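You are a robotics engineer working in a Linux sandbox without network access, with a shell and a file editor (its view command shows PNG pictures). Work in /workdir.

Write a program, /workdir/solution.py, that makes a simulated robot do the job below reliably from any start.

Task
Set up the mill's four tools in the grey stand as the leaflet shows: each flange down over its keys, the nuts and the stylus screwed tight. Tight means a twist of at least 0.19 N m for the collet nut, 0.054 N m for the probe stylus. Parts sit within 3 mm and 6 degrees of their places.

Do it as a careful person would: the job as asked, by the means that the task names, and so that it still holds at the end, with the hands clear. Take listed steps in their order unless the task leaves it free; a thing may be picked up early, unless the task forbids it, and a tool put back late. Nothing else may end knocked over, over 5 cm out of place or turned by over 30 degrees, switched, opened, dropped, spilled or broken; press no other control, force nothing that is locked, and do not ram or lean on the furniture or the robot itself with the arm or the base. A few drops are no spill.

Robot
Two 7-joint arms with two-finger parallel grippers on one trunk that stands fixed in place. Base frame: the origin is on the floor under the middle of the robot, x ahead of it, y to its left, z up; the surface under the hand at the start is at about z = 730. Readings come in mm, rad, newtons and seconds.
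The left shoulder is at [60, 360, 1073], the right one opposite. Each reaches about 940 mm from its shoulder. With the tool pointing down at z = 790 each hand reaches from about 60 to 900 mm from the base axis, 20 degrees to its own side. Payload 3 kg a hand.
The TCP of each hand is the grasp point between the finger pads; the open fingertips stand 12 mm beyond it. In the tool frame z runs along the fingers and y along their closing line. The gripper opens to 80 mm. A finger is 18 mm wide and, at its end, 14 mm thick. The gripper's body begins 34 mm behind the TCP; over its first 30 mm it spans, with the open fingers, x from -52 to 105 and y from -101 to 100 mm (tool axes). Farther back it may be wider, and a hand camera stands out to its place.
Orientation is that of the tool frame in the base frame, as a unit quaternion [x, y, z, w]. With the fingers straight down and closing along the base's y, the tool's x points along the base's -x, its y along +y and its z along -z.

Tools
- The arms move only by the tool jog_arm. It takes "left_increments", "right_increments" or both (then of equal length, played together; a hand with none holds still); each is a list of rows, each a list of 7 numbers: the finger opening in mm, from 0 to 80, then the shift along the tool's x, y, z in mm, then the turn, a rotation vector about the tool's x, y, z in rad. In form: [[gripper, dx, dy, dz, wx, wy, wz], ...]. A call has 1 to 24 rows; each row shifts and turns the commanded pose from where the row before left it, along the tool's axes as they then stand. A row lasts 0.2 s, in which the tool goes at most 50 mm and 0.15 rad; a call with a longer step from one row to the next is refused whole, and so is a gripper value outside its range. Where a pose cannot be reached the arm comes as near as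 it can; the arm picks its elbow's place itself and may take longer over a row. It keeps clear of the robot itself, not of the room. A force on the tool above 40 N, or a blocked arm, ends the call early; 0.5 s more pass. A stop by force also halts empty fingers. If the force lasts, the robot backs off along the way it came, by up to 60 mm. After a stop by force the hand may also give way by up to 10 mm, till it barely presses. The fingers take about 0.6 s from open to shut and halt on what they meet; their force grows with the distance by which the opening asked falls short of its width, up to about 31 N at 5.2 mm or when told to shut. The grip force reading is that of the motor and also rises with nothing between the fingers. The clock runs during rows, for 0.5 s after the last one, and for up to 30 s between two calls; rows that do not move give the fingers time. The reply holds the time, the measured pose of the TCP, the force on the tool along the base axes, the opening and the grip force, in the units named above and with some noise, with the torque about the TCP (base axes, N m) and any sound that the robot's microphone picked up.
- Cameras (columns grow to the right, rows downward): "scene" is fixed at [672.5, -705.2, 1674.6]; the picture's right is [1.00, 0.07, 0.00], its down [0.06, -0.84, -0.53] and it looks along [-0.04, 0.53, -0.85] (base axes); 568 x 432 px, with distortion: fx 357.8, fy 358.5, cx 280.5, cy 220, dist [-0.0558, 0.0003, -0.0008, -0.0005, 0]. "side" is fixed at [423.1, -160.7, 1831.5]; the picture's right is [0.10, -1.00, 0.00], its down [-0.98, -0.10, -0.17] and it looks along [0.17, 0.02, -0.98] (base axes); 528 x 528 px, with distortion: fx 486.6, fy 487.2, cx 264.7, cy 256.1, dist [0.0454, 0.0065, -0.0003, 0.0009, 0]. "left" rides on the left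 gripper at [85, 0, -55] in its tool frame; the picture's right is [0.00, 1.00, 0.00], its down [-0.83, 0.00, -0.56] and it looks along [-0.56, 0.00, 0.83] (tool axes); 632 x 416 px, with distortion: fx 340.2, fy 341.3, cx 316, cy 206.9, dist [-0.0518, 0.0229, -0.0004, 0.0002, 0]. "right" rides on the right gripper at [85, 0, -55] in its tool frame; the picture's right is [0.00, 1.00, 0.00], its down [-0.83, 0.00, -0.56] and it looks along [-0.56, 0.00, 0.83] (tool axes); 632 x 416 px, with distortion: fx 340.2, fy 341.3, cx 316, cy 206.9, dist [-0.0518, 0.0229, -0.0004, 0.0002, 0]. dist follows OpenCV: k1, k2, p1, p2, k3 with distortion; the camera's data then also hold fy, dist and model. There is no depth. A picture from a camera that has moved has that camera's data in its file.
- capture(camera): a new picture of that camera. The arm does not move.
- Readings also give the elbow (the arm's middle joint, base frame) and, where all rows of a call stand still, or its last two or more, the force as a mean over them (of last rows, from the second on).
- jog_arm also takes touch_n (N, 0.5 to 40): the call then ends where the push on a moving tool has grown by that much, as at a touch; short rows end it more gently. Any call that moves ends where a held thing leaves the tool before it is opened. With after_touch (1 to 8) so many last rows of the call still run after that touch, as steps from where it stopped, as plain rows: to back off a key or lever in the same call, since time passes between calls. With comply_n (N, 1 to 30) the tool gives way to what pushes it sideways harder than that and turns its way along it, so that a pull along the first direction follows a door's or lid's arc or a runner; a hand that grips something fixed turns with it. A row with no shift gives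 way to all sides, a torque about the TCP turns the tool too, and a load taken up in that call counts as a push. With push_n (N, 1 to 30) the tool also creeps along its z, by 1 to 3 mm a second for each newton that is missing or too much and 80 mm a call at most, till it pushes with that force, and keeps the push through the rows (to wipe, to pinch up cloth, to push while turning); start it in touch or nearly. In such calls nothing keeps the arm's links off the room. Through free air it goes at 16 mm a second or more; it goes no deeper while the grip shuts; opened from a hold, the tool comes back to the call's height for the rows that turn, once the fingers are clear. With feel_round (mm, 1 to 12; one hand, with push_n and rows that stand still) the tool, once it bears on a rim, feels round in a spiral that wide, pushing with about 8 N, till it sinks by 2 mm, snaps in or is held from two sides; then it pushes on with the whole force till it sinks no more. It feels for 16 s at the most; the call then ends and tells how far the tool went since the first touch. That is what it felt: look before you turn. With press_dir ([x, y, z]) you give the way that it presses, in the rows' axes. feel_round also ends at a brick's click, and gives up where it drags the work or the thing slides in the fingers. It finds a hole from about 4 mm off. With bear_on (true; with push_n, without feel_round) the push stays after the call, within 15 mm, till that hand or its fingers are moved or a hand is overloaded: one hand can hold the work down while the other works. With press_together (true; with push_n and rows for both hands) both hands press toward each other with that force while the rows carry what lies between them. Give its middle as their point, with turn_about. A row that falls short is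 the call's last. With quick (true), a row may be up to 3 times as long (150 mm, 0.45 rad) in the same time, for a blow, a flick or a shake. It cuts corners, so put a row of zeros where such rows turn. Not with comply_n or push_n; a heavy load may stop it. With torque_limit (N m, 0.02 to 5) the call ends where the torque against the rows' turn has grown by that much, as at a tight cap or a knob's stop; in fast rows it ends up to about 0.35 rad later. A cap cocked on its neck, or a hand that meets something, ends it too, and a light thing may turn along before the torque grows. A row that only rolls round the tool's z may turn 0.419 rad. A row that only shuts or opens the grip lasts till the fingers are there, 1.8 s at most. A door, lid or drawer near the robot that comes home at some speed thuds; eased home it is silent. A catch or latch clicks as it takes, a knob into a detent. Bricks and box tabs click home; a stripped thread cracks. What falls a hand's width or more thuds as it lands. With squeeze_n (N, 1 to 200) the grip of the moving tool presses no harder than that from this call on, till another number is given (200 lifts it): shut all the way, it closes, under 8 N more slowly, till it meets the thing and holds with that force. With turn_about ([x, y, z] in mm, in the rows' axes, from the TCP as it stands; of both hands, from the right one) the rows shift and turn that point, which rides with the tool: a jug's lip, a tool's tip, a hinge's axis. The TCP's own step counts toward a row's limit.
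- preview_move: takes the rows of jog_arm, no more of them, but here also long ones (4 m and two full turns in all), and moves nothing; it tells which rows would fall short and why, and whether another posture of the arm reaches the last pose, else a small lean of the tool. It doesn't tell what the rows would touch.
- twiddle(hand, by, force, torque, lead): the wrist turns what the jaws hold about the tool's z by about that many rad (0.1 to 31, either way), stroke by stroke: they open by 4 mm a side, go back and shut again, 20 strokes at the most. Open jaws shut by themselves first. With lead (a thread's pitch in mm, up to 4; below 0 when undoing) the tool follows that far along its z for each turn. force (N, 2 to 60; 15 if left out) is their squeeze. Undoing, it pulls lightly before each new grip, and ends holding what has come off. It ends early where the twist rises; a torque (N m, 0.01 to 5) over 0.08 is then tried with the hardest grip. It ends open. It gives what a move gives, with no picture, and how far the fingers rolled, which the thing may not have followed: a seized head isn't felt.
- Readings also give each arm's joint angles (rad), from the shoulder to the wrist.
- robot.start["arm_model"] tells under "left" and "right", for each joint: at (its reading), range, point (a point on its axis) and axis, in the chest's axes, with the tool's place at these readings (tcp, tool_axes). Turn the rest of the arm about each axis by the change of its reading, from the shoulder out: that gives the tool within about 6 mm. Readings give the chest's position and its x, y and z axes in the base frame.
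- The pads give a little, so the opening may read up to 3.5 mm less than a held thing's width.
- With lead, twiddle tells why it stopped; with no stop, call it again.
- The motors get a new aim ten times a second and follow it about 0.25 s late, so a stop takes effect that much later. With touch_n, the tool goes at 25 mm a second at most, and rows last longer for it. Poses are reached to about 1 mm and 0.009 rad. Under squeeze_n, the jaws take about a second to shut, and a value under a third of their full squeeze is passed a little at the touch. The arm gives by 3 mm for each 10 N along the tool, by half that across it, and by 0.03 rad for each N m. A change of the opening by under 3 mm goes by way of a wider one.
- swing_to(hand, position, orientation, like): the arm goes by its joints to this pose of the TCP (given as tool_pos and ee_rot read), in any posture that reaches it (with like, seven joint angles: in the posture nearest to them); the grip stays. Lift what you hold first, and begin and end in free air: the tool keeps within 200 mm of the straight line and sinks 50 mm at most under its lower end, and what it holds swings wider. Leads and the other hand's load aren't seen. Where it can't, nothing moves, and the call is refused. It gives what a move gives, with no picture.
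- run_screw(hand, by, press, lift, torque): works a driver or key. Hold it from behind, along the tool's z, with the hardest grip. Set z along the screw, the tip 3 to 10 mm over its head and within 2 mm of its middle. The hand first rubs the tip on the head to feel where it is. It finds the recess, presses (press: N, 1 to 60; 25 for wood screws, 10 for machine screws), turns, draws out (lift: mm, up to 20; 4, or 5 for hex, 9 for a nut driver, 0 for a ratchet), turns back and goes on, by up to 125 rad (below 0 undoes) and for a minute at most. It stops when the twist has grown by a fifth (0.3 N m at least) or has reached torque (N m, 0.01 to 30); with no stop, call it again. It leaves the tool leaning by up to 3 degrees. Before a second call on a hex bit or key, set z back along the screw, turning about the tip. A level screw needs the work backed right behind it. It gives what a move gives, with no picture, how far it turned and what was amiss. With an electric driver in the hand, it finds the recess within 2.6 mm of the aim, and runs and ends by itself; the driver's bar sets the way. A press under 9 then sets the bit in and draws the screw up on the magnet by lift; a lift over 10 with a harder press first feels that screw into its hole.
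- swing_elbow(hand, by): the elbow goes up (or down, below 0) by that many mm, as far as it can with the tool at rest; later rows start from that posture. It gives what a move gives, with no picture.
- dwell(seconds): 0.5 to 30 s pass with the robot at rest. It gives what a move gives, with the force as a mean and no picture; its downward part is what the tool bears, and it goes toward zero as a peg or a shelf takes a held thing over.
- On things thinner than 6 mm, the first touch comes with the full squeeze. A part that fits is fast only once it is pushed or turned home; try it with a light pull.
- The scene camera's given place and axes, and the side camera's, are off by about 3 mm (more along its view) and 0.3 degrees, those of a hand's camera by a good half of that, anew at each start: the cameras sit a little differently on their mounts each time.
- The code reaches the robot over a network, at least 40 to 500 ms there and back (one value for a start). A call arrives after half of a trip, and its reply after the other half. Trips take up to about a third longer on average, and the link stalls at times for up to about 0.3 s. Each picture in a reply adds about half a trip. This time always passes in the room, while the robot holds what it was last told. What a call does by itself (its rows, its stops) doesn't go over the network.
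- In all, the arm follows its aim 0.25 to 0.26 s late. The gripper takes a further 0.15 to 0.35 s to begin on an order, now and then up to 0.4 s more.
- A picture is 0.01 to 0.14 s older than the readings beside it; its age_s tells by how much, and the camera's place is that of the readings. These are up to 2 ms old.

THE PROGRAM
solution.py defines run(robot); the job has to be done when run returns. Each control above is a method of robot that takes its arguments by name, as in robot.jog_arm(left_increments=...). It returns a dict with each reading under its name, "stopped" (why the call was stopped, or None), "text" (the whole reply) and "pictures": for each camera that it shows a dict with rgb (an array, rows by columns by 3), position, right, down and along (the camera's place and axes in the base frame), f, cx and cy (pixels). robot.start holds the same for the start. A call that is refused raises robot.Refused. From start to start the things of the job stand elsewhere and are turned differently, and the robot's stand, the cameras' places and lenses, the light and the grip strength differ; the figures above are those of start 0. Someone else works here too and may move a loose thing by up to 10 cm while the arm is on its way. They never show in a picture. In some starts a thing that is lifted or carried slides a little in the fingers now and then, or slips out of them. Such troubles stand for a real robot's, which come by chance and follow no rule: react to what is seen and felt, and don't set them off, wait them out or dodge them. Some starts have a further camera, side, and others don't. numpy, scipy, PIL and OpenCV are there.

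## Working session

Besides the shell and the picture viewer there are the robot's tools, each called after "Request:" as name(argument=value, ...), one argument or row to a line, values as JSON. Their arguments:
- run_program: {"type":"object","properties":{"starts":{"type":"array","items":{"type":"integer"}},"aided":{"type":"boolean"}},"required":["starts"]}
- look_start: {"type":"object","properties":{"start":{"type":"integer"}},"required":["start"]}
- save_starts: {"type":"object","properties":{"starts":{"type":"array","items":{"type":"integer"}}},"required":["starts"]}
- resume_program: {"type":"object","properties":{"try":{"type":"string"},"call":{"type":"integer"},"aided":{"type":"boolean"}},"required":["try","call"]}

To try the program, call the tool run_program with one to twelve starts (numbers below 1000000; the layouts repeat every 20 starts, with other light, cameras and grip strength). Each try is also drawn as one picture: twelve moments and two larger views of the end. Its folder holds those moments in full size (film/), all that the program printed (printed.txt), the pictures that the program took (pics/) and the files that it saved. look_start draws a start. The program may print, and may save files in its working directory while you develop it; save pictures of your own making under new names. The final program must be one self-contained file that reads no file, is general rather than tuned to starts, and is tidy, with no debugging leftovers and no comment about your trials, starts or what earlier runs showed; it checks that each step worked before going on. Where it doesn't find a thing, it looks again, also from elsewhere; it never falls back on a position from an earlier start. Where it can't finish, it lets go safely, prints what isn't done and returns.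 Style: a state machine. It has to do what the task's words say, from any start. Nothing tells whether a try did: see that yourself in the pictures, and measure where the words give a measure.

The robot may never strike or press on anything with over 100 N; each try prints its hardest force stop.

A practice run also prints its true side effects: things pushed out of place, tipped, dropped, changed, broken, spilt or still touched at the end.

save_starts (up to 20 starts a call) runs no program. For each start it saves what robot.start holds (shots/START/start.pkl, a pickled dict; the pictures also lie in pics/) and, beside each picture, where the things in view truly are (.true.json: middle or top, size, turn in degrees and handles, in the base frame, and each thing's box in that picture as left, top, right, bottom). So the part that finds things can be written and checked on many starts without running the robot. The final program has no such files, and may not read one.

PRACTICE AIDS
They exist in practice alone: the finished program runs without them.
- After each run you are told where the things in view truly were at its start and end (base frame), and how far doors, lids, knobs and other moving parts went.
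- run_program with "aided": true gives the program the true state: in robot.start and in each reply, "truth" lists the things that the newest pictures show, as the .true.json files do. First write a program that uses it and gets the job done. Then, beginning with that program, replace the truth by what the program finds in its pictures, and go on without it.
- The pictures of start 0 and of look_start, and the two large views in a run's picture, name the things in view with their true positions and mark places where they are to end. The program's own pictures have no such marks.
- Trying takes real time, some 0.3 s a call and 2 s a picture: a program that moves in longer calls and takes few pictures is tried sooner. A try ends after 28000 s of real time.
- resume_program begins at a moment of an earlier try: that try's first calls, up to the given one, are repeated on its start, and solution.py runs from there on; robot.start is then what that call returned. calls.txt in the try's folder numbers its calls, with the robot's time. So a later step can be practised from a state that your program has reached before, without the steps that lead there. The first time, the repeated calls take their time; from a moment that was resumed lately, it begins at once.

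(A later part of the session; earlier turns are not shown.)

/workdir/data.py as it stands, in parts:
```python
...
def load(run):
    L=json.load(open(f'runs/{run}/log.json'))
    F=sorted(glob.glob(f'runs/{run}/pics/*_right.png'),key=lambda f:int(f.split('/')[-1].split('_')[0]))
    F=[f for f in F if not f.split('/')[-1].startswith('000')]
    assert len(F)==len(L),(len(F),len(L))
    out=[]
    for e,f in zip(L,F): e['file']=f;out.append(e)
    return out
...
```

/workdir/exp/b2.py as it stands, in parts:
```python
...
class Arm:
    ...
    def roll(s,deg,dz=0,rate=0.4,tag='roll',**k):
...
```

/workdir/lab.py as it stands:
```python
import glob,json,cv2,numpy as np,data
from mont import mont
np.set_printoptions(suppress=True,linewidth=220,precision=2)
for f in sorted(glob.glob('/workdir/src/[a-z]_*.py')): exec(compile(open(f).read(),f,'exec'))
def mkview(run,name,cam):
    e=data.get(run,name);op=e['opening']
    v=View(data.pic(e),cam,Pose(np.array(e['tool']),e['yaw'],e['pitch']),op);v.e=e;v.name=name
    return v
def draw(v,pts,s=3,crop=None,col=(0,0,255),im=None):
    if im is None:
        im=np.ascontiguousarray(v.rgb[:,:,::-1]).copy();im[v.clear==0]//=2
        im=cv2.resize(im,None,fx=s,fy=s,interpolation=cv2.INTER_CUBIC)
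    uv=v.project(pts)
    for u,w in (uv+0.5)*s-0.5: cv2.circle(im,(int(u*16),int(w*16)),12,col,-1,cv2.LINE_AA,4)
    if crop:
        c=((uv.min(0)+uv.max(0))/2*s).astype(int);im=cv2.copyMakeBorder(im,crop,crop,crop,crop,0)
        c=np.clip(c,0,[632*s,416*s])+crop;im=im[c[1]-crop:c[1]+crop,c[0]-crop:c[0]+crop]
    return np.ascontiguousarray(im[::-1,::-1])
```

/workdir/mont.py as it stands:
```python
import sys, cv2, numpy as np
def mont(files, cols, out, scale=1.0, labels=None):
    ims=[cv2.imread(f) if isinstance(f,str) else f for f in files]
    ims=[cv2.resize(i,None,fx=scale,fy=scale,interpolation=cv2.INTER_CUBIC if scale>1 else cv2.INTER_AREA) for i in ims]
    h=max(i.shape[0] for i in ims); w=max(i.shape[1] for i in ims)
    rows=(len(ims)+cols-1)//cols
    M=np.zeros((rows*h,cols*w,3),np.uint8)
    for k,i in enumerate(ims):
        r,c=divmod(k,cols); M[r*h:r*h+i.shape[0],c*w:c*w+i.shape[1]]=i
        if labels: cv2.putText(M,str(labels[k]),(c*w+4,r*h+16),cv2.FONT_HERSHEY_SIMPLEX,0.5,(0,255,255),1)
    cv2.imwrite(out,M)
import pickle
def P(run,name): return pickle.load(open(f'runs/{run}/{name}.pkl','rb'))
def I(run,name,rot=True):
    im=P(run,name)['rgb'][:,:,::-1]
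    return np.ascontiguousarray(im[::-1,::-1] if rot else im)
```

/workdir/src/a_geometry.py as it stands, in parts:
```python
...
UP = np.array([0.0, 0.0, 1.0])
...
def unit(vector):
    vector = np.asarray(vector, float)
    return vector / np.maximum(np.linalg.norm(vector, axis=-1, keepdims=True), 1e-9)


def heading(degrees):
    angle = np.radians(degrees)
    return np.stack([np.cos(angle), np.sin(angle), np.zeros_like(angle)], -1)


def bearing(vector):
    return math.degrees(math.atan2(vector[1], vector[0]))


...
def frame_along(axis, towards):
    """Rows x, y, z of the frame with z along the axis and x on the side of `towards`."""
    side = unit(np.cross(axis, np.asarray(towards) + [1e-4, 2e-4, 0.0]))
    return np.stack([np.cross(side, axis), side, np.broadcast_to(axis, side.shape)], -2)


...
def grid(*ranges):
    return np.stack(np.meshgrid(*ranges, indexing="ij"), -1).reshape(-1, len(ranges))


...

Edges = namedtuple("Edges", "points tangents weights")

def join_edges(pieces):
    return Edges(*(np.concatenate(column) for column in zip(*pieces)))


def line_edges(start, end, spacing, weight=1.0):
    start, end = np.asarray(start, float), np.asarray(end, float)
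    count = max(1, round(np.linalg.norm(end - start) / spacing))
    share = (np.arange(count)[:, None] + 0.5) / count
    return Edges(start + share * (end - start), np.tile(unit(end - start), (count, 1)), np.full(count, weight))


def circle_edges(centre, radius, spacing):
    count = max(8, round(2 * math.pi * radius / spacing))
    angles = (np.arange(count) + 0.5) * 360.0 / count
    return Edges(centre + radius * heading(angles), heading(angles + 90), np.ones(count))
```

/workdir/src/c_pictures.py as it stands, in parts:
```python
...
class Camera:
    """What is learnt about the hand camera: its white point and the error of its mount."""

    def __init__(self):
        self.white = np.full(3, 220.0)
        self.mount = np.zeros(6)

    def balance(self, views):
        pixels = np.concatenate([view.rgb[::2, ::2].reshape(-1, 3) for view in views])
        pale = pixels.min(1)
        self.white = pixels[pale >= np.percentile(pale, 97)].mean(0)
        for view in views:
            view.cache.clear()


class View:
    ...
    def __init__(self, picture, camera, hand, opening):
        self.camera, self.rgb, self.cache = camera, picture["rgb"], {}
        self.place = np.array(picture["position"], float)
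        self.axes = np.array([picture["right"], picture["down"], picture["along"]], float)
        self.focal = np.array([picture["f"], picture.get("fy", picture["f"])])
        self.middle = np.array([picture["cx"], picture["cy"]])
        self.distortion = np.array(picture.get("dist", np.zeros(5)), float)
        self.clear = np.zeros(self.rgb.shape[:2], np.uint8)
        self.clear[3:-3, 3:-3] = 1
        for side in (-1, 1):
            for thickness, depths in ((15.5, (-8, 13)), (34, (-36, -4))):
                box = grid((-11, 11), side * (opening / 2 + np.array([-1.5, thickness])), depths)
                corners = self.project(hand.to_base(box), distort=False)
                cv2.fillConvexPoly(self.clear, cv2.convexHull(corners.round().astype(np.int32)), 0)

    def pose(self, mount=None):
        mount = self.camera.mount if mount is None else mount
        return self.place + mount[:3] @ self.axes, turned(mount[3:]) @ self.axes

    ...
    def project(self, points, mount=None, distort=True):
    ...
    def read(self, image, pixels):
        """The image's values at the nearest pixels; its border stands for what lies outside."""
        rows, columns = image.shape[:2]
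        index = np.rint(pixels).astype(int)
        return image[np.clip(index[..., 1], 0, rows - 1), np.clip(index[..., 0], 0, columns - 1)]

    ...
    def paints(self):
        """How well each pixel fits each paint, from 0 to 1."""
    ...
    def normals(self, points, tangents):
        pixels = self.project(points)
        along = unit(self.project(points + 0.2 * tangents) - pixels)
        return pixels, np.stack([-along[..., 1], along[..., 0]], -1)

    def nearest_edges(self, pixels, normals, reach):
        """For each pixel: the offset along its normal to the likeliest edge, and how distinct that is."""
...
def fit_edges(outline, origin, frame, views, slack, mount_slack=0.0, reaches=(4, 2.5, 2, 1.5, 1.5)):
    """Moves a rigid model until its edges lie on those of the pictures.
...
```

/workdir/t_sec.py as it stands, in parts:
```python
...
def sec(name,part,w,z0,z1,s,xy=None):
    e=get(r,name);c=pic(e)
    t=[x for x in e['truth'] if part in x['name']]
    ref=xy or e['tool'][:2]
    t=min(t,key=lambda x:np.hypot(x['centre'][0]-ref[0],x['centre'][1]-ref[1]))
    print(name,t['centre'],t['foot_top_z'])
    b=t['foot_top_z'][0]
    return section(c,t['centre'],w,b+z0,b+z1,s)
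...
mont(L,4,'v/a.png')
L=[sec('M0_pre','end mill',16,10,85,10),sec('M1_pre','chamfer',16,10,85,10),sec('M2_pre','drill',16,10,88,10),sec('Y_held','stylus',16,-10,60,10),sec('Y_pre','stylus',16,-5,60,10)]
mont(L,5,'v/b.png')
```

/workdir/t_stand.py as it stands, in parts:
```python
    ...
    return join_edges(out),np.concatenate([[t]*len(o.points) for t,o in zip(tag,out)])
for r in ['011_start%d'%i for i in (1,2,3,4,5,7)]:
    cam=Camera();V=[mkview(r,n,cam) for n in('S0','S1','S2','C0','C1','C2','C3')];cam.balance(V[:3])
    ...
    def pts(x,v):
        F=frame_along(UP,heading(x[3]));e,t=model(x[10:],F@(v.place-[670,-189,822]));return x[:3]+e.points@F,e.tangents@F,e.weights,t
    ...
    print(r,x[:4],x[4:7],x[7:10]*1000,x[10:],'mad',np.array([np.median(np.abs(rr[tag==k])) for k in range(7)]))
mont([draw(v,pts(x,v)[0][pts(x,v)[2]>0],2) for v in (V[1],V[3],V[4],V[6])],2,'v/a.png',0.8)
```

```bash
cd /workdir && cat >> t_stand.py <<'E'
E
python - <<'E'
s=open('/workdir/t_stand.py').read()
s=s.replace("mont([draw","""    for v,use,g,n,d,tg in M:
        p=pts(x,v)[0][use];r0=((v.project(p)-g)*n).sum(1);w=d/(1+(r0/0.5)**2)
        sh=np.linalg.solve(n.T@(n*w[:,None]),n.T@(w*r0));r1=r0-n@sh
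        print('   ',v.name,'shift px',sh,'mad',np.median(np.abs(r0)).round(2),np.median(np.abs(r1)).round(2),'age',data.pic(v.e)['age_s'],'mount',(v.place-v.e['tool'])@Rotation.from_quat(v.e['rot']).as_matrix(),[ (k,np.median(r0[tg==k]*1).round(2)) for k in(2,3) if (tg==k).any()])
mont([draw""").replace("(1,2,3,4,5,7)","(1,3,5)")
open('/workdir/t_stand2.py','w').write(s)
E
python t_stand2.py; grep -h "chest pos" -A0 shots/*/pics/*.json | head -2; python - <<'E'
import pickle
for i in (0,1,2,3,4,5,7):
    s=pickle.load(open(f'/workdir/shots/{i}/start.pkl','rb'));print(i,s['chest position'],s['chest axes'],s['pictures']['right']['f'])
E
```

```text
011_start1 [ 670.45 -189.68  823.78  -90.02] [-0.25  1.37  1.63] [ 1.14 -3.96 -1.92] [ 47.68 171.26  22.72  82.02   5.98  24.25  32.85   7.84] mad [0.14 0.28 0.42 0.45 0.15 0.19 0.37]
    S0 shift px [-0.01  0.04] mad 0.09 0.1 age 0.138 mount [ 84.33   0.56 -54.85] [(2, np.float64(-0.04)), (3, np.float64(-0.04))]
    S1 shift px [ 0.03 -0.05] mad 0.14 0.16 age 0.137 mount [ 84.56   0.4  -54.87] [(2, np.float64(0.16)), (3, np.float64(0.09))]
    S2 shift px [0.09 0.03] mad 0.23 0.22 age 0.109 mount [ 84.33   0.28 -55.25] [(2, np.float64(0.4)), (3, np.float64(0.38))]
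    C0 shift px [-0.02 -0.29] mad 0.33 0.34 age 0.11 mount [ 85.15   0.6  -54.66] [(2, np.float64(-0.1)), (3, np.float64(0.33))]
    C1 shift px [-0.09  0.13] mad 0.46 0.4 age 0.134 mount [ 84.41   0.38 -54.73] [(2, np.float64(0.17)), (3, np.float64(0.55))]
    C2 shift px [ 0.03 -0.17] mad 0.32 0.28 age 0.132 mount [ 84.66  -0.4  -54.96] [(2, np.float64(-0.5)), (3, np.float64(-0.9))]
    C3 shift px [0.02 0.  ] mad 0.55 0.55 age 0.114 mount [ 85.6   -0.13 -54.8 ] [(2, np.float64(0.1)), (3, np.float64(-0.29))]
011_start3 [ 670.58 -190.24  821.52  -89.99] [ 0.25 -0.98  1.93] [-0.59  0.4  -3.42] [ 47.53 170.97  22.9   81.95   5.98  23.94  32.96   7.22] mad [0.15 0.23 0.39 0.46 0.2  0.27 0.23]
    S0 shift px [0.01 0.05] mad 0.16 0.15 age 0.026 mount [ 84.83  -0.52 -54.86] [(2, np.float64(-0.13)), (3, np.float64(0.21))]
    S1 shift px [-0.04 -0.08] mad 0.2 0.18 age 0.044 mount [ 84.38  -0.47 -54.81] [(2, np.float64(0.08)), (3, np.float64(0.2))]
    S2 shift px [0.18 0.04] mad 0.25 0.22 age 0.023 mount [ 84.78  -0.71 -55.3 ] [(2, np.float64(0.31)), (3, np.float64(0.51))]
    C0 shift px [ 0.03 -0.13] mad 0.24 0.26 age 0.037 mount [ 84.43   0.46 -54.54] [(2, np.float64(-0.16)), (3, np.float64(0.99))]
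    C1 shift px [-0.04 -0.03] mad 0.29 0.3 age 0.04 mount [ 84.8    0.11 -55.  ] [(2, np.float64(0.37)), (3, np.float64(0.94))]
    C2 shift px [-0.06  0.01] mad 0.24 0.23 age 0.029 mount [ 85.58   0.19 -54.68] [(2, np.float64(-0.2)), (3, np.float64(-0.37))]
    C3 shift px [0.17 0.12] mad 0.55 0.51 age 0.053 mount [ 85.61   0.13 -54.73] [(2, np.float64(-0.05)), (3, np.float64(-0.25))]
011_start5 [ 669.27 -189.86  824.    -89.97] [0.95 1.47 1.1 ] [2.5  0.96 0.05] [ 47.89 171.57  22.29  81.94   6.    24.1   32.98   8.28] mad [0.17 0.22 0.35 0.52 0.16 0.17 0.14]
    S0 shift px [-0.09  0.06] mad 0.15 0.16 age 0.039 mount [ 85.74   0.29 -54.74] [(2, np.float64(-0.28)), (3, np.float64(-0.35))]
    S1 shift px [ 0.11 -0.07] mad 0.17 0.15 age 0.03 mount [ 85.42  -0.25 -54.43] [(2, np.float64(-0.01)), (3, np.float64(-0.58))]
    S2 shift px [-0.03  0.05] mad 0.21 0.19 age 0.032 mount [ 85.57  -0.65 -54.72] [(2, np.float64(0.07)), (3, np.float64(-0.24))]
    C0 shift px [-0.03 -0.1 ] mad 0.18 0.17 age 0.047 mount [ 84.88  -0.58 -54.98] [(2, np.float64(0.01)), (3, np.float64(-0.05))]
    C1 shift px [-0.11  0.16] mad 0.28 0.24 age 0.041 mount [ 85.5    0.12 -55.  ] [(2, np.float64(-0.04)), (3, np.float64(-0.15))]
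    C2 shift px [ 0.1  -0.37] mad 0.43 0.29 age 0.042 mount [ 85.    0.5 -54.7] [(2, np.float64(-0.47)), (3, np.float64(-1.01))]
    C3 shift px [-0.06 -0.05] mad 0.36 0.37 age 0.026 mount [ 84.57   0.13 -55.01] [(2, np.float64(0.07)), (3, np.float64(-0.69))]
0 [-0.1, 0.0, 1073.0] [[1.0, 0.0004, 0.0], [-0.0004, 1.0, 0.0], [0.0, 0.0, 1.0]] 340.2
1 [-0.0, -0.1, 1073.1] [[1.0, 0.0, 0.0], [0.0, 1.0, 0.0], [0.0, 0.0, 1.0]] 340.2
2 [0.1, -0.1, 1072.9] [[1.0, 0.0004, 0.0], [-0.0004, 1.0, 0.0], [0.0, 0.0, 1.0]] 340.2
3 [-0.0, -0.0, 1073.1] [[1.0, 0.0004, 0.0], [-0.0004, 1.0, 0.0], [0.0, 0.0, 1.0]] 340.2
4 [0.0, -0.2, 1072.9] [[1.0, 0.0, 0.0], [0.0, 1.0, 0.0], [0.0, 0.0, 1.0]] 340.2
5 [-0.0, -0.1, 1072.8] [[1.0, 0.0004, 0.0], [-0.0004, 1.0, 0.0], [0.0, 0.0, 1.0]] 340.2
7 [0.0, 0.1, 1073.0] [[1.0, 0.0004, 0.0], [-0.0004, 1.0, 0.0], [0.0, 0.0, 1.0]] 340.2
```

```bash
cd /workdir && cat > t_b.py <<'E'
from lab import *
for r in ['011_start%d'%i for i in (1,2,3,4,5,7)]:
    L=data.load(r);A=[];B=[];W=[];Rs=[]
    for e in L:
        c=json.load(open(e['file'][:-4]+'.json'));R=Rotation.from_quat(e['rot']).as_matrix()
        A.append(np.c_[R,np.eye(3)]);B.append(np.array(c['position'])-e['tool'])
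        Rs.append((R,np.array([c['right'],c['down'],c['along']]).T))
    A=np.concatenate(A);B=np.concatenate(B)
    A2=np.delete(A,5,1)
    x=np.linalg.lstsq(A2,B,rcond=None)[0]
    M=Rotation.from_matrix([R.T@C for R,C in Rs]);m=M.mean()
    d=(M*m.inv()).as_rotvec()*1000
    print(r,x,'res',(A2@x-B).reshape(-1,3).std(0),'rot sd mrad',d.std(0),m.as_matrix()[:,2],L[3]['rot'])
E
python t_b.py
```

```text
011_start1 [ 84.98   0.01 -54.68   0.5    0.22] res [0.17 0.23 0.24] rot sd mrad [0.91 0.99 1.21] [-0.56 -0.    0.83] [0.001, 0.996, 0.0, -0.088]
011_start2 [ 85.04   0.01 -54.8   -0.43  -0.12] res [0.21 0.22 0.24] rot sd mrad [0.92 0.98 1.06] [-0.56 -0.    0.83] [-0.001, 0.996, 0.001, -0.089]
011_start3 [ 85.07   0.03 -54.75   0.26  -0.52] res [0.22 0.25 0.23] rot sd mrad [1.19 1.09 1.02] [-0.56 -0.    0.83] [-0.001, 0.996, 0.001, -0.09]
011_start4 [ 85.06  -0.01 -54.77  -0.23   0.46] res [0.2  0.22 0.23] rot sd mrad [0.99 0.84 0.93] [-0.56  0.    0.83] [0.001, 0.996, 0.001, -0.087]
011_start5 [ 85.04  -0.02 -54.75  -0.6   -0.1 ] res [0.28 0.34 0.23] rot sd mrad [1.12 1.09 1.09] [-0.56 -0.    0.83] [-0.002, 0.996, 0.001, -0.088]
011_start7 [ 85.02   0.02 -54.7    0.49   0.14] res [0.18 0.24 0.26] rot sd mrad [0.95 0.93 1.  ] [-0.56 -0.    0.83] [0.001, 0.996, 0.001, -0.085]
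```

```bash
cd /workdir && python - <<'E'
s=open('src/a_geometry.py').read()
s=s.replace('''Edges = namedtuple(''','''Frame = namedtuple("Frame", "place axes")


def to_base(frame, points):
    return frame.place + points @ frame.axes


def to_local(frame, points):
    return (points - frame.place) @ frame.axes.T


Edges = namedtuple(''')
open('src/a_geometry.py','w').write(s)
s=open('src/c_pictures.py').read()
s=s.replace('''    """What is learnt about the hand camera: its white point and the error of its mount."""

    def __init__(self):
        self.white = np.full(3, 220.0)
        self.mount = np.zeros(6)
''','''    """What is learnt about the hand camera: its white point and the errors of its stated place."""

    def __init__(self):
        self.white = np.full(3, 220.0)
        self.offset = np.zeros(3)
        self.mount = np.zeros(6)

    def align(self, views):
        """Ties the camera's stated places to the readings of the hand, which is what the arm is steered by."""
        self.offset = np.mean([to_base(view.hand, CAMERA_PLACE) - view.place for view in views], 0)
''')
s=s.replace("self.camera, self.rgb, self.cache = camera, picture[\"rgb\"], {}","self.camera, self.hand, self.rgb, self.cache = camera, hand, picture[\"rgb\"], {}")
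s=s.replace("hand.to_base(box)","to_base(hand, box)").replace("return self.place + mount[:3] @ self.axes,","return self.place + self.camera.offset + mount[:3] @ self.axes,")
s=s.replace("((15.5, (-8, 13)), (34, (-36, -4)))","((14.5, (-7, 12.5)), (28, (-36, -7)))").replace("grid((-11, 11), side * (opening / 2 + np.array([-1.5, thickness])), depths)","grid((-10, 10), side * (opening / 2 + np.array([-1, thickness])), depths)")
open('src/c_pictures.py','w').write(s)
s=open('lab.py').read()
s=s.replace("Pose(np.array(e['tool']),e['yaw'],e['pitch'])","Frame(np.array(e['tool']),Rotation.from_quat(e['rot']).as_matrix().T)")
open('lab.py','w').write(s)
E
cat > src/b_models.py <<'E'


# ---------------------------------------------------------------- the hand

CAMERA_PLACE = np.array([85.0, 0.0, -55.0])


class Pose(namedtuple("Pose", "place yaw pitch")):
    """A pose of the hand whose closing line is level. Pitch leans the fingertips away from the camera."""

    @property
    def axes(self):
        """The tool's x, y and z as rows."""
        forward, cos, sin = heading(self.yaw), math.cos(math.radians(self.pitch)), math.sin(math.radians(self.pitch))
        return np.array([-cos * forward - sin * UP, heading(self.yaw + 90), sin * forward - cos * UP])

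    def shifted(self, shift):
        return self._replace(place=self.place + shift)

    def raised(self, height):
        return self.shifted(height * UP)


# ---------------------------------------------------------------- the parts' shapes

class Solid:
    """A turned shape: corners (radius, height, paint of the next face), from the foot up the outside."""

    def __init__(self, *profile):
        self.corners = np.array([corner[:2] for corner in profile], float)
        self.paints = [corner[2] for corner in profile]
        self.radius, self.length = self.corners.max(0)
        self.spacing = math.sqrt(self.radius * self.length) / 14
        self.sides = np.roll(self.corners, -1, 0) - self.corners
        self.normals = unit(self.sides[:, ::-1] * [1, -1])
        section = np.zeros((int(4 * self.length) + 12, int(8 * self.radius) + 12), np.uint8)
        self.zero = np.array([section.shape[1] // 2, 6])
        for mirror in (-4, 4):
            cv2.fillPoly(section, [(self.corners * [mirror, 4] + self.zero).round().astype(np.int32)], 1)
        self.core = cv2.erode(section, np.ones((5, 5), np.uint8))
        self.looks = {}

    def seen(self, points, eye):
        """Which points are not hidden by the solid itself."""
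        way = points[:, None] + unit(eye - points)[:, None] * np.geomspace(1, 1.5 * self.length, 48)[:, None]
        column = np.minimum(4 * np.hypot(way[..., 0], way[..., 1]) + self.zero[0], self.core.shape[1] - 1)
        row = np.clip(4 * way[..., 2] + self.zero[1], 0, self.core.shape[0] - 1)
        return ~self.core[row.astype(int), column.astype(int)].any(1)

    def facing(self, face, points, eye):
        outward = unit(points * [1, 1, 0])
        return ((self.normals[face, 0] * outward + self.normals[face, 1] * UP) * unit(eye - points)).sum(1)

    def outline(self, eye, floor=-1.0, spacing=None):
        """The edges seen from `eye`, given in the solid's frame, that lie above the height `floor`."""
        spacing, pieces = spacing or self.spacing, []
        away, side = math.hypot(*eye[:2]), bearing(eye)
        for k, (radius, height) in enumerate(self.corners):
            if radius > 0:
                rim = circle_edges(height * UP, radius, spacing)
                fronts = [self.facing(face, rim.points, eye) > 0 for face in (k - 1, k)]
                sharp = self.normals[k - 1] @ self.normals[k] < 0.8
                inner = 0.8 if self.paints[k - 1] != self.paints[k] else 0.3 * sharp
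                weights = np.where(fronts[0] != fronts[1], 1.0, inner * fronts[0])
                pieces.append(rim._replace(weights=weights))
            outward, upward = self.normals[k]
            cosine = (radius - upward * (eye[2] - height) / outward) / max(away, 1e-6) if outward > 0.05 else 2
            if abs(cosine) < 1 and np.linalg.norm(self.sides[k]) > 0.7 * spacing:
                for sign in (-1, 1):
                    span = np.array([heading(side + sign * math.degrees(math.acos(cosine))), UP])
                    pieces.append(line_edges(self.corners[k] @ span, (self.corners[k] + self.sides[k]) @ span, spacing))
        edges = join_edges(pieces)
        weights = edges.weights * np.linalg.norm(np.cross(edges.tangents, unit(eye - edges.points)), axis=1)
        keep = (weights > 0.05) & (edges.points[:, 2] > floor)
        keep[keep] = self.seen(edges.points[keep], eye)
        return Edges(edges.points[keep], edges.tangents[keep], weights[keep])

    def patches(self, eye, floor):
        """Points on the faces seen from `eye`, by paint, with the area that each stands for."""
        found = {}
        for k, paint in enumerate(self.paints):
            count = math.ceil(np.linalg.norm(self.sides[k]) / (2 * self.spacing))
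            for share in (np.arange(count) + 0.5) / count if paint else ():
                radius, height = self.corners[k] + share * self.sides[k]
                points = circle_edges(height * UP, radius, 2 * self.spacing).points
                area = self.facing(k, points, eye) * radius * np.linalg.norm(self.sides[k]) / count / len(points)
                keep = (area > 0) & (height > floor) & self.seen(points, eye)
                found.setdefault(paint, []).append(np.c_[points[keep], area[keep]])
        return {paint: np.concatenate(rows) for paint, rows in found.items() if sum(map(len, rows))}

    def look(self, slant, floor):
        """A thinned outline and paint samples, for an eye `slant` degrees off the axis on the x side."""
        if (slant, floor) not in self.looks:
            eye = self.length / 2 * UP + 250 * np.array([math.sin(math.radians(slant)), 0, math.cos(math.radians(slant))])
            edges = self.outline(eye, floor)
            chosen = thinned(edges.weights, 64)
            patches = {paint: (rows[thinned(rows[:, 3], 16), :3], rows[:, 3].sum() ** 0.3)
                       for paint, rows in self.patches(eye, floor).items()}
            self.looks[slant, floor] = edges.points[chosen], edges.tangents[chosen], patches
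        return self.looks[slant, floor]


def thinned(weights, count):
    total = np.cumsum(weights)
    return np.searchsorted(total, (np.arange(count) + 0.5) / count * total[-1]) if len(total) else []


def holder_shape(*nose):
    return Solid((0, 0, "steel"), (7.5, 0, "steel"), (7.5, 6, "steel"), (5, 8, "steel"), (5, 16, "steel"),
                 (11, 17, "steel"), (12.7, 22, "steel"), (22.2, 87, "steel"), (31.5, 87, "steel"), (31.5, 96, "steel"),
                 (27, 99, "steel"), (27, 102, "steel"), (31.5, 105, "steel"), (31.5, 113, "steel"), *nose)


def collet_shape(paint, bore):
    return Solid((bore, 0, "steel"), (9, 0, "steel"), (12.5, 21, paint), (12.5, 31, paint), (10.5, 31, paint),
                 (10.5, 35, paint), (bore, 35, None))


def cutter_shape(paint, radius, length, point):
    return Solid((0, 0, paint), (radius, 0, paint), (radius, length - point, paint), (0, length, None))


CHUCK = holder_shape((18.5, 113, "black"), (18.5, 122, "black"), (15.5, 125, "black"), (15.5, 135, "steel"),
                     (16, 145, "black"), (16, 147, "black"), (13, 147, "black"), (13, 125, "black"), (0, 125, None))
PROBE = holder_shape((21.5, 113, "black"), (21.5, 145, "red"), (21.5, 151, "red"), (15, 156, "red"), (9, 156, "steel"),
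                     (9, 166, "steel"), (3.5, 166, None), (3.5, 158, None), (0, 158, None))
NUT = Solid((16, 0, "black"), (21, 0, "black"), (21, 21, "black"), (17.5, 25, "black"), (11, 25, "black"),
            (11, 20, "black"), (16, 20, "black"))
STYLUS = Solid((0, 0, "steel"), (3, 0, "steel"), (3, 7, "steel"), (7, 7, "steel"), (7, 21, "steel"), (2, 23, "steel"),
               (2, 43.5, "red"), (3, 46, "red"), (2, 48.3, "red"), (0, 49, None))
E
cat > t_ov.py <<'E'
from lab import *
SH={'collet chuck':CHUCK,'touch probe':PROBE,'collet nut':NUT,'probe stylus':STYLUS,'large collet':collet_shape('red',8),'medium collet':collet_shape('green',6),'small collet':collet_shape('blue',4),'end mill':cutter_shape('gold',8,74,0),'chamfer mill':cutter_shape('black',6,70,5),'twist drill':cutter_shape('steel',4,80,2.4)}
def truth(e,name,xy=None):
    t=[x for x in e['truth'] if x['name']==name];ref=xy or e['tool'][:2]
    return min(t,key=lambda x:np.hypot(x['centre'][0]-ref[0],x['centre'][1]-ref[1]))
def fitpart(S,foot,axis,views,floor=-1,slack=(3,3,3,.05,.05,0)):
    return fit_edges(lambda v,o,F:S.outline(F@(v.eye-o),floor),foot,frame_along(axis,np.array([1.,0,0])),views,slack)
def ov(S,f,v,floor=-1,s=5,crop=330):
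    e=S.outline(f.frame@(v.eye-f.origin),floor);return draw(v,f.origin+e.points@f.frame,s,crop)
if __name__=='__main__':
    r='011_start7';cam=Camera();V=[mkview(r,n,cam) for n in('S0','S1','S2','C0','C1','C2','C3')];cam.balance(V[:3]);cam.align(V)
    cam.mount=np.r_[-0.02,-0.98,-0.32,np.array([1.66,-0.16,-1.34])/1000]
    L=[]
    for n,name,fl in [('H0_pre','collet chuck',87),('H3_pre','touch probe',87),('K0_pre','large collet',8),('K2_pre','small collet',8),('N0_pre','collet nut',-1),('Y_pre','probe stylus',6),('M0_pre','end mill',20),('M1_pre','chamfer mill',20),('M2_pre','twist drill',20),('H1_held','collet chuck',-1),('K1_held','medium collet',-1),('N1_held','collet nut',-1)]:
        v=mkview(r,n,cam);t=truth(v.e,name);S=SH[name];foot=np.r_[t['centre'][:2],t['foot_top_z'][0]]
        f=fitpart(S,foot,UP,[v],fl,(1,1,.01,0,0,0));print(n,f.origin-foot,round(f.support,2));L.append(ov(S,f,v,fl,3 if 'H' in n or 'held' in n else 4,260))
    mont(L,4,'v/a.png')
E
python t_ov.py
```

```text
H0_pre [ 0.43 -0.45 -0.  ] 0.63
H3_pre [ 0.36 -0.02  0.  ] 0.72
K0_pre [-0.54  0.18 -0.  ] 0.75
K2_pre [-0.52  0.01 -0.  ] 0.74
N0_pre [ 0.07  0.67 -0.  ] 0.63
Y_pre [0.33 0.04 0.  ] 0.71
M0_pre [-0.42 -0.53 -0.  ] 0.55
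M1_pre [-0.47 -0.76 -0.  ] 0.54
M2_pre [-0.46 -0.49 -0.  ] 0.73
H1_held [0.74 0.01 0.  ] 0.46
K1_held [-1.2  -0.26 -0.  ] 0.47
N1_held [-0.81 -0.13 -0.  ] 0.44
```

View /workdir/v/a.png

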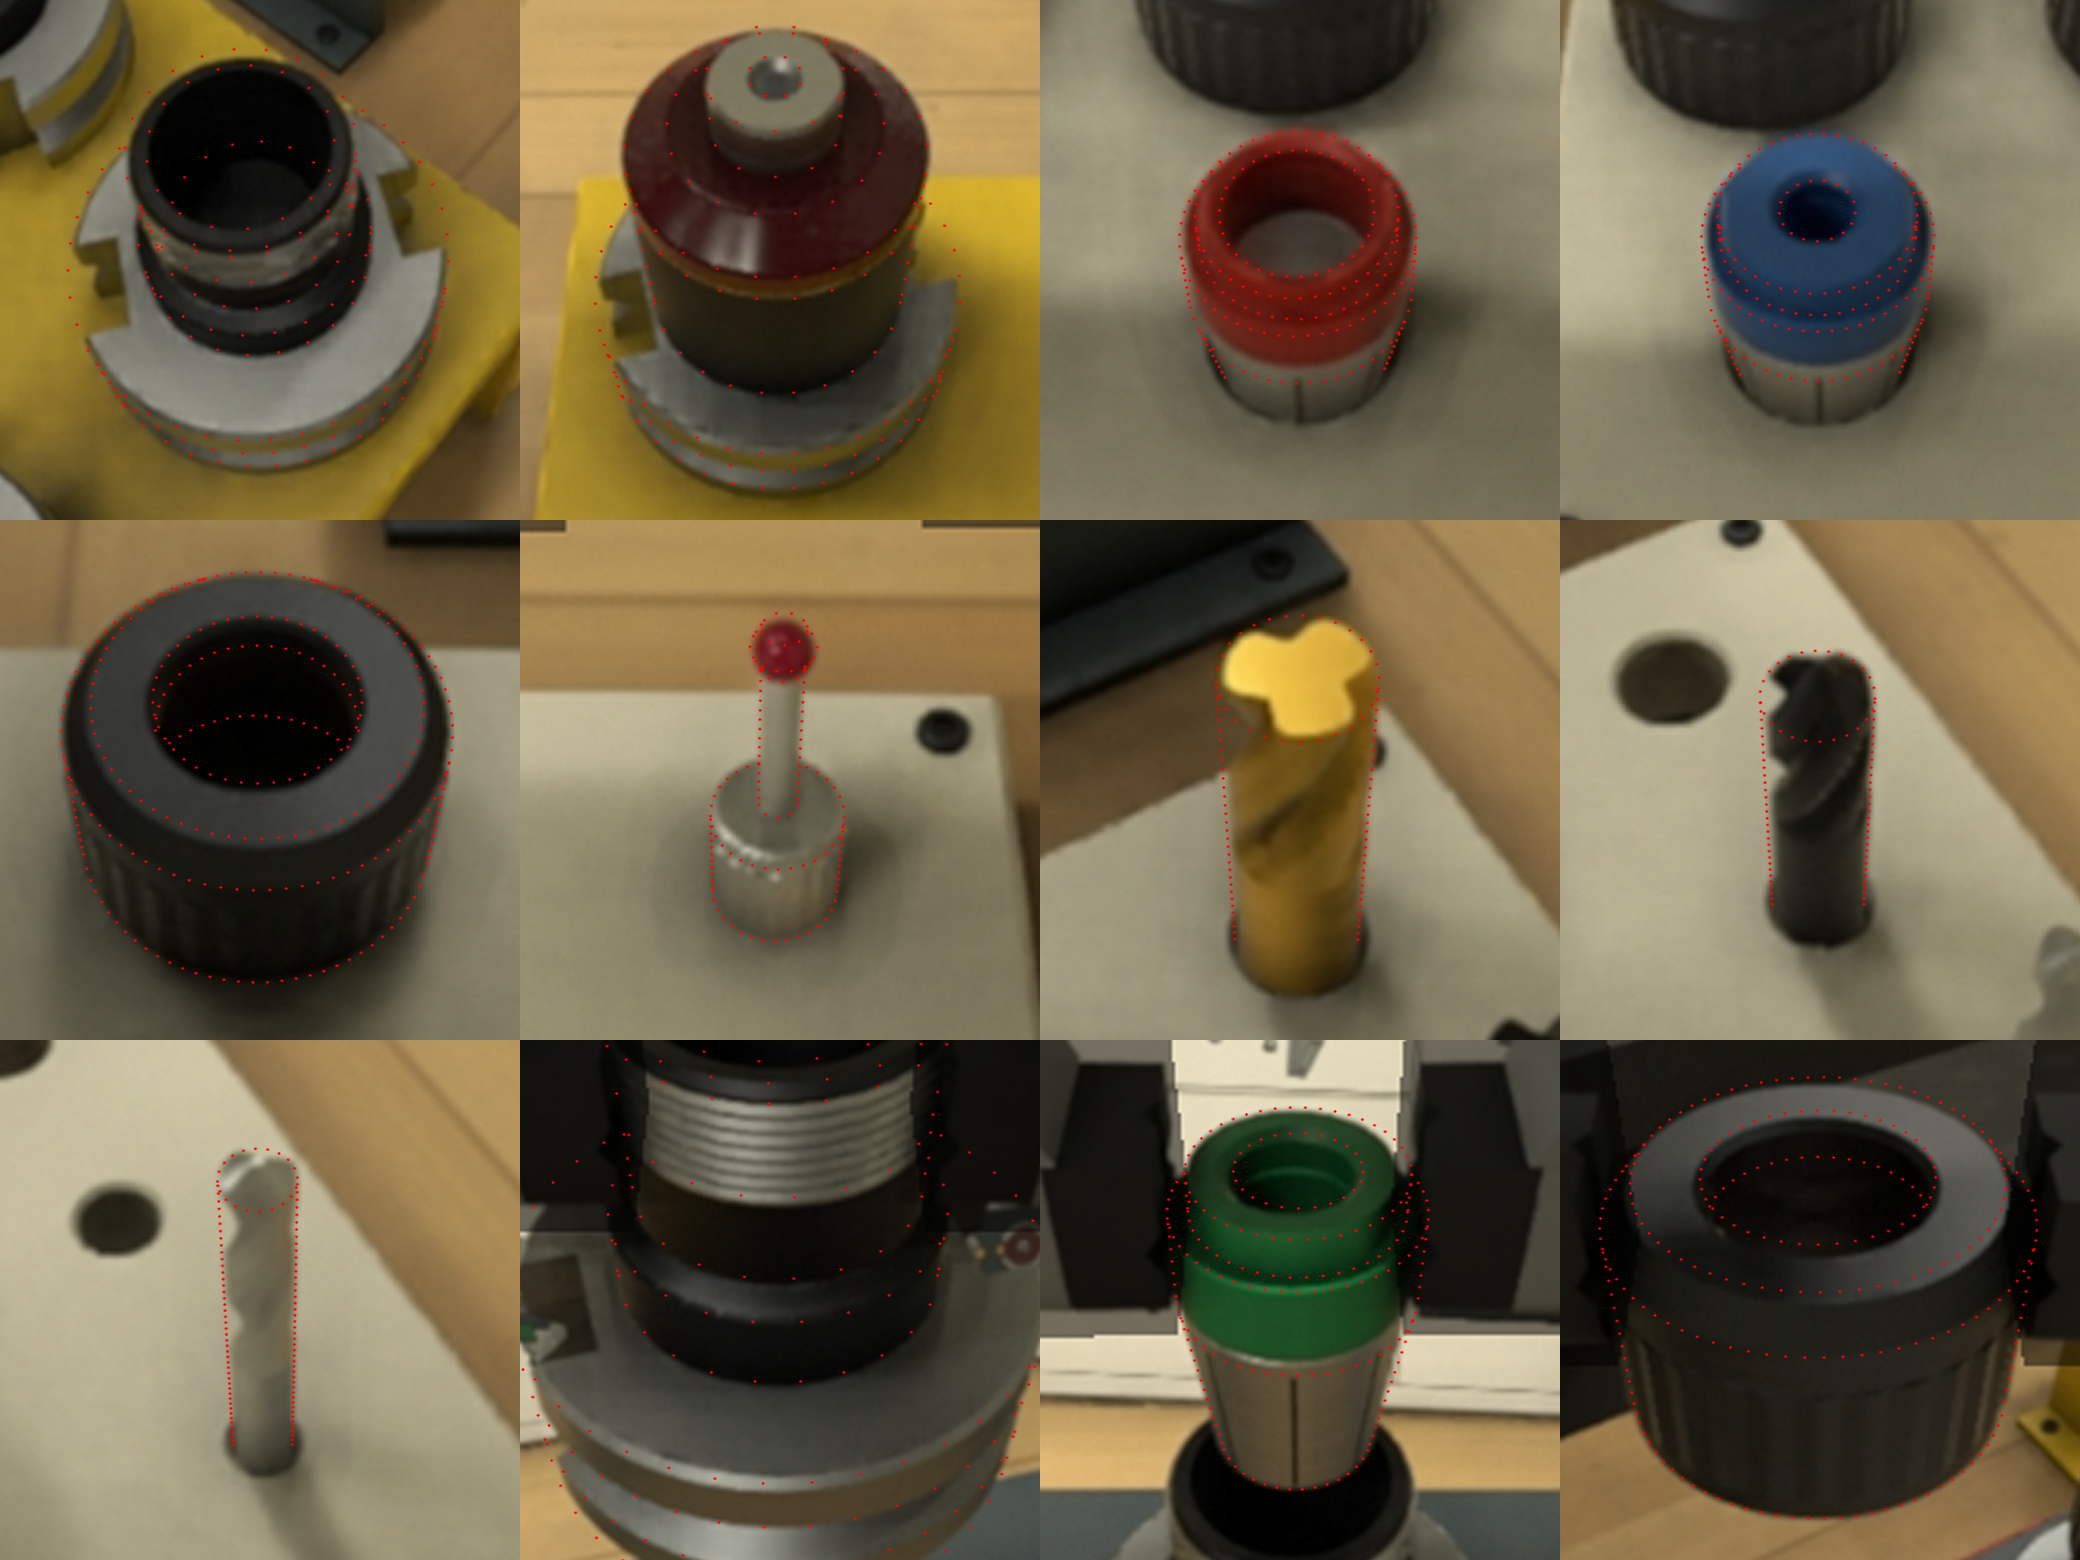

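```bash
cd /workdir && cat > t_stand3.py <<'E'
from lab import *
import pickle
def model(d,eye):
    W,L,R,P,kx,k0,k1,kz,pz,hz=d;out=[];tag=[]
    for s in(-1,1):
        out+=[line_edges((-150,s*W,pz),(150,s*W,pz),6,1.0*(s*eye[1]<30)),line_edges((s*L,-40,pz),(s*L,40,pz),6,1.0*(s*eye[0]<150))];tag+=[0,1]
    for k in(-1.5,-.5,.5,1.5):
        c=np.array([k*P,0,0]);e=circle_edges(np.zeros(3),23,4);n=e.points/23
        near=(unit(eye-c)*n).sum(1)>0.15
        ok=np.abs(n[:,1])>0.55
        out+=[Edges(c+n*R+hz*UP,e.tangents,1.0*ok*near*(abs(k)<1))];tag+=[2]
        for s in(-1,1):
            for t in(-1,1):
                out+=[line_edges(c+(s*26,t*kx,kz),c+(s*32,t*kx,kz),3,1.0*(t*eye[1]<5))];tag+=[3]
            out+=[line_edges(c+(s*k1,-4,kz),c+(s*k1,4,kz),4,1.0*(s*(eye[0]-c[0])<25))];tag+=[4]
            out+=[line_edges(c+(s*k0,-4,kz),c+(s*k0,4,kz),4,1.0*(s*(eye[0]-c[0])>32))];tag+=[5]
    return join_edges(out),np.concatenate([[t]*len(o.points) for t,o in zip(tag,out)])
import sys
mode=sys.argv[1];D=[];cams={}
for r in ['011_start%d'%i for i in (1,2,3,4,5,7)]:
    cam=Camera();V=[mkview(r,n,cam) for n in('S0','S1','S2','C0','C1','C2','C3')];cam.balance(V[:3]);cam.align(V)
    x=np.r_[670,-189.7,822,-90,np.zeros(6),[48,171.5,23,82,6,24,33,8,-.5,-.5] if mode=='dims' else eval(sys.argv[2])]
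    def pts(x,v):
        F=frame_along(UP,heading(x[3]));e,t=model(x[10:],F@(v.place-[670,-189,822]));return x[:3]+e.points@F,e.tangents@F,e.weights,t
    for it,reach in enumerate((8,6,4,3,2,2,1.5,1.5)):
        M=[]
        for v in V:
            p,t,w,tag=pts(x,v);uv,n=v.normals(p,t);use=(v.read(v.clear,uv)>0)&(w>0);o,d=v.nearest_edges(uv[use],n[use],reach);M.append((v,use,uv[use]+o[:,None]*n[use],n[use],d*w[use],tag[use]))
        def res(x,w=True): return np.concatenate([((v.project(pts(x,v)[0][use],x[4:10])-g)*n).sum(1)*(np.sqrt(d) if w else 1) for v,use,g,n,d,_ in M])
        fr=[0,1,3,4,5,6,7,8,9]+([2] if mode=='z' else [])+([10,11,12,14,15,16,17,18,19] if it>2 and mode=='dims' else [])
        J=np.stack([(res(x+1e-4*np.eye(20)[k])-res(x))/1e-4 for k in fr],1);r0=res(x);dx=np.zeros(len(fr))
        for _ in range(8):
            w=1/(1+((r0+J@dx)/(0.3*reach))**2);dx=-np.linalg.solve(J.T@(J*w[:,None])+1e-3*np.eye(len(fr)),J.T@(w*r0))
        x[fr]+=dx;cam.mount=x[4:10].copy()
    rr=res(x,False);tag=np.concatenate([m[5] for m in M]);D.append(x[10:]);cams[r]=(cam.white,cam.offset,cam.mount)
    print(r,x[:4],x[4:7],x[7:10]*1000,x[10:] if mode=='dims' else '','mad',np.array([np.median(np.abs(rr[tag==k])) for k in range(6)]))
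print(list(np.mean(D,0).round(2).tolist()))
if mode=='fix': pickle.dump(cams,open('cams.pkl','wb'))
E
python t_stand3.py dims | tee /tmp/o.txt; D=$(tail -1 /tmp/o.txt); python t_stand3.py z "$D"; python t_stand3.py fix "$D"
```

```text
011_start1 [ 669.9  -190.13  822.    -90.01] [-0.2   2.28 -0.14] [-0.56 -3.62 -2.  ] [ 48.18 172.37  23.3   82.     5.99  24.02  33.03  11.11   2.3    4.68] mad [0.12 0.24 0.35 0.15 0.18 0.14]
011_start2 [ 669.96 -189.7   822.    -89.97] [1.14 0.4  2.58] [-0.43 -3.58 -1.31] [ 48.13 172.23  23.22  82.     5.99  24.11  33.01   9.9    1.25   3.43] mad [0.13 0.2  0.41 0.16 0.27 0.27]
011_start3 [ 670.28 -189.82  822.    -89.97] [0.27 0.28 0.06] [-2.73  0.39 -3.35] [ 47.93 171.82  23.17  82.     5.98  24.02  32.96   8.71   0.63   2.35] mad [0.12 0.2  0.36 0.22 0.19 0.23]
011_start4 [ 669.93 -189.99  822.    -89.97] [0.52 0.14 0.4 ] [-2.3  -1.45  2.71] [ 48.11 172.26  23.32  82.     5.88  24.08  32.98   9.71   1.22   3.88] mad [0.11 0.28 0.4  0.22 0.21 0.16]
011_start5 [ 669.83 -189.69  822.    -89.96] [0.93 2.08 0.29] [1.31 0.76 0.17] [ 48.13 172.14  23.19  82.     6.    24.1   33.    11.11   2.36   4.5 ] mad [0.14 0.29 0.39 0.17 0.16 0.21]
011_start7 [ 670.06 -189.95  822.    -89.99] [ 0.02  0.04 -2.2 ] [-0.28  0.15 -1.31] [ 48.12 172.24  23.24  82.     5.91  23.95  33.04   9.9    1.23   3.21] mad [0.17 0.38 0.38 0.2  0.18 0.2 ]
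[48.1, 172.18, 23.24, 82.0, 5.96, 24.05, 33.0, 10.07, 1.5, 3.67]
011_start1 [ 669.89 -190.14  822.63  -90.02] [-0.2   2.01  0.21] [-0.1  -3.58 -2.  ]  mad [0.13 0.22 0.36 0.17 0.15 0.15]
011_start2 [ 669.96 -189.7   821.69  -89.96] [1.14 0.32 2.69] [-0.34 -3.58 -1.29]  mad [0.13 0.19 0.41 0.14 0.28 0.3 ]
011_start3 [ 670.29 -189.83  821.38  -89.97] [ 0.28  0.75 -0.59] [-3.57  0.42 -3.37]  mad [0.15 0.22 0.32 0.21 0.24 0.22]
011_start4 [ 669.93 -189.99  821.74  -89.97] [0.52 0.16 0.43] [-2.28 -1.45  2.71]  mad [0.1  0.25 0.43 0.19 0.18 0.24]
011_start5 [ 669.82 -189.66  822.5   -89.97] [0.91 1.7  0.59] [1.9  0.64 0.19]  mad [0.15 0.28 0.32 0.18 0.21 0.2 ]
011_start7 [ 670.04 -189.97  821.8   -89.99] [ 0.04 -0.02 -2.19] [-0.06  0.18 -1.33]  mad [0.2  0.33 0.42 0.2  0.2  0.22]
[48.1, 172.18, 23.24, 82.0, 5.96, 24.05, 33.0, 10.07, 1.5, 3.67]
011_start1 [ 669.89 -190.14  822.    -90.01] [-0.2   1.5   0.77] [ 0.72 -3.6  -1.98]  mad [0.13 0.27 0.33 0.14 0.19 0.21]
011_start2 [ 669.96 -189.68  822.    -89.96] [1.13 0.56 2.43] [-0.69 -3.63 -1.29]  mad [0.13 0.21 0.42 0.14 0.26 0.24]
011_start3 [ 670.3  -189.83  822.    -89.97] [ 0.28  1.26 -1.11] [-4.37  0.43 -3.33]  mad [0.14 0.22 0.32 0.22 0.25 0.22]
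011_start4 [ 669.94 -189.99  822.    -89.97] [0.52 0.38 0.22] [-2.62 -1.43  2.7 ]  mad [0.1  0.26 0.43 0.19 0.2  0.18]
011_start5 [ 669.82 -189.65  822.    -89.96] [0.9  1.29 1.02] [2.57 0.59 0.24]  mad [0.14 0.28 0.45 0.16 0.16 0.23]
011_start7 [ 670.05 -189.97  822.    -90.  ] [ 0.05  0.17 -2.34] [-0.37  0.27 -1.34]  mad [0.19 0.33 0.43 0.19 0.21 0.2 ]
[48.1, 172.18, 23.24, 82.0, 5.96, 24.05, 33.0, 10.07, 1.5, 3.67]
```

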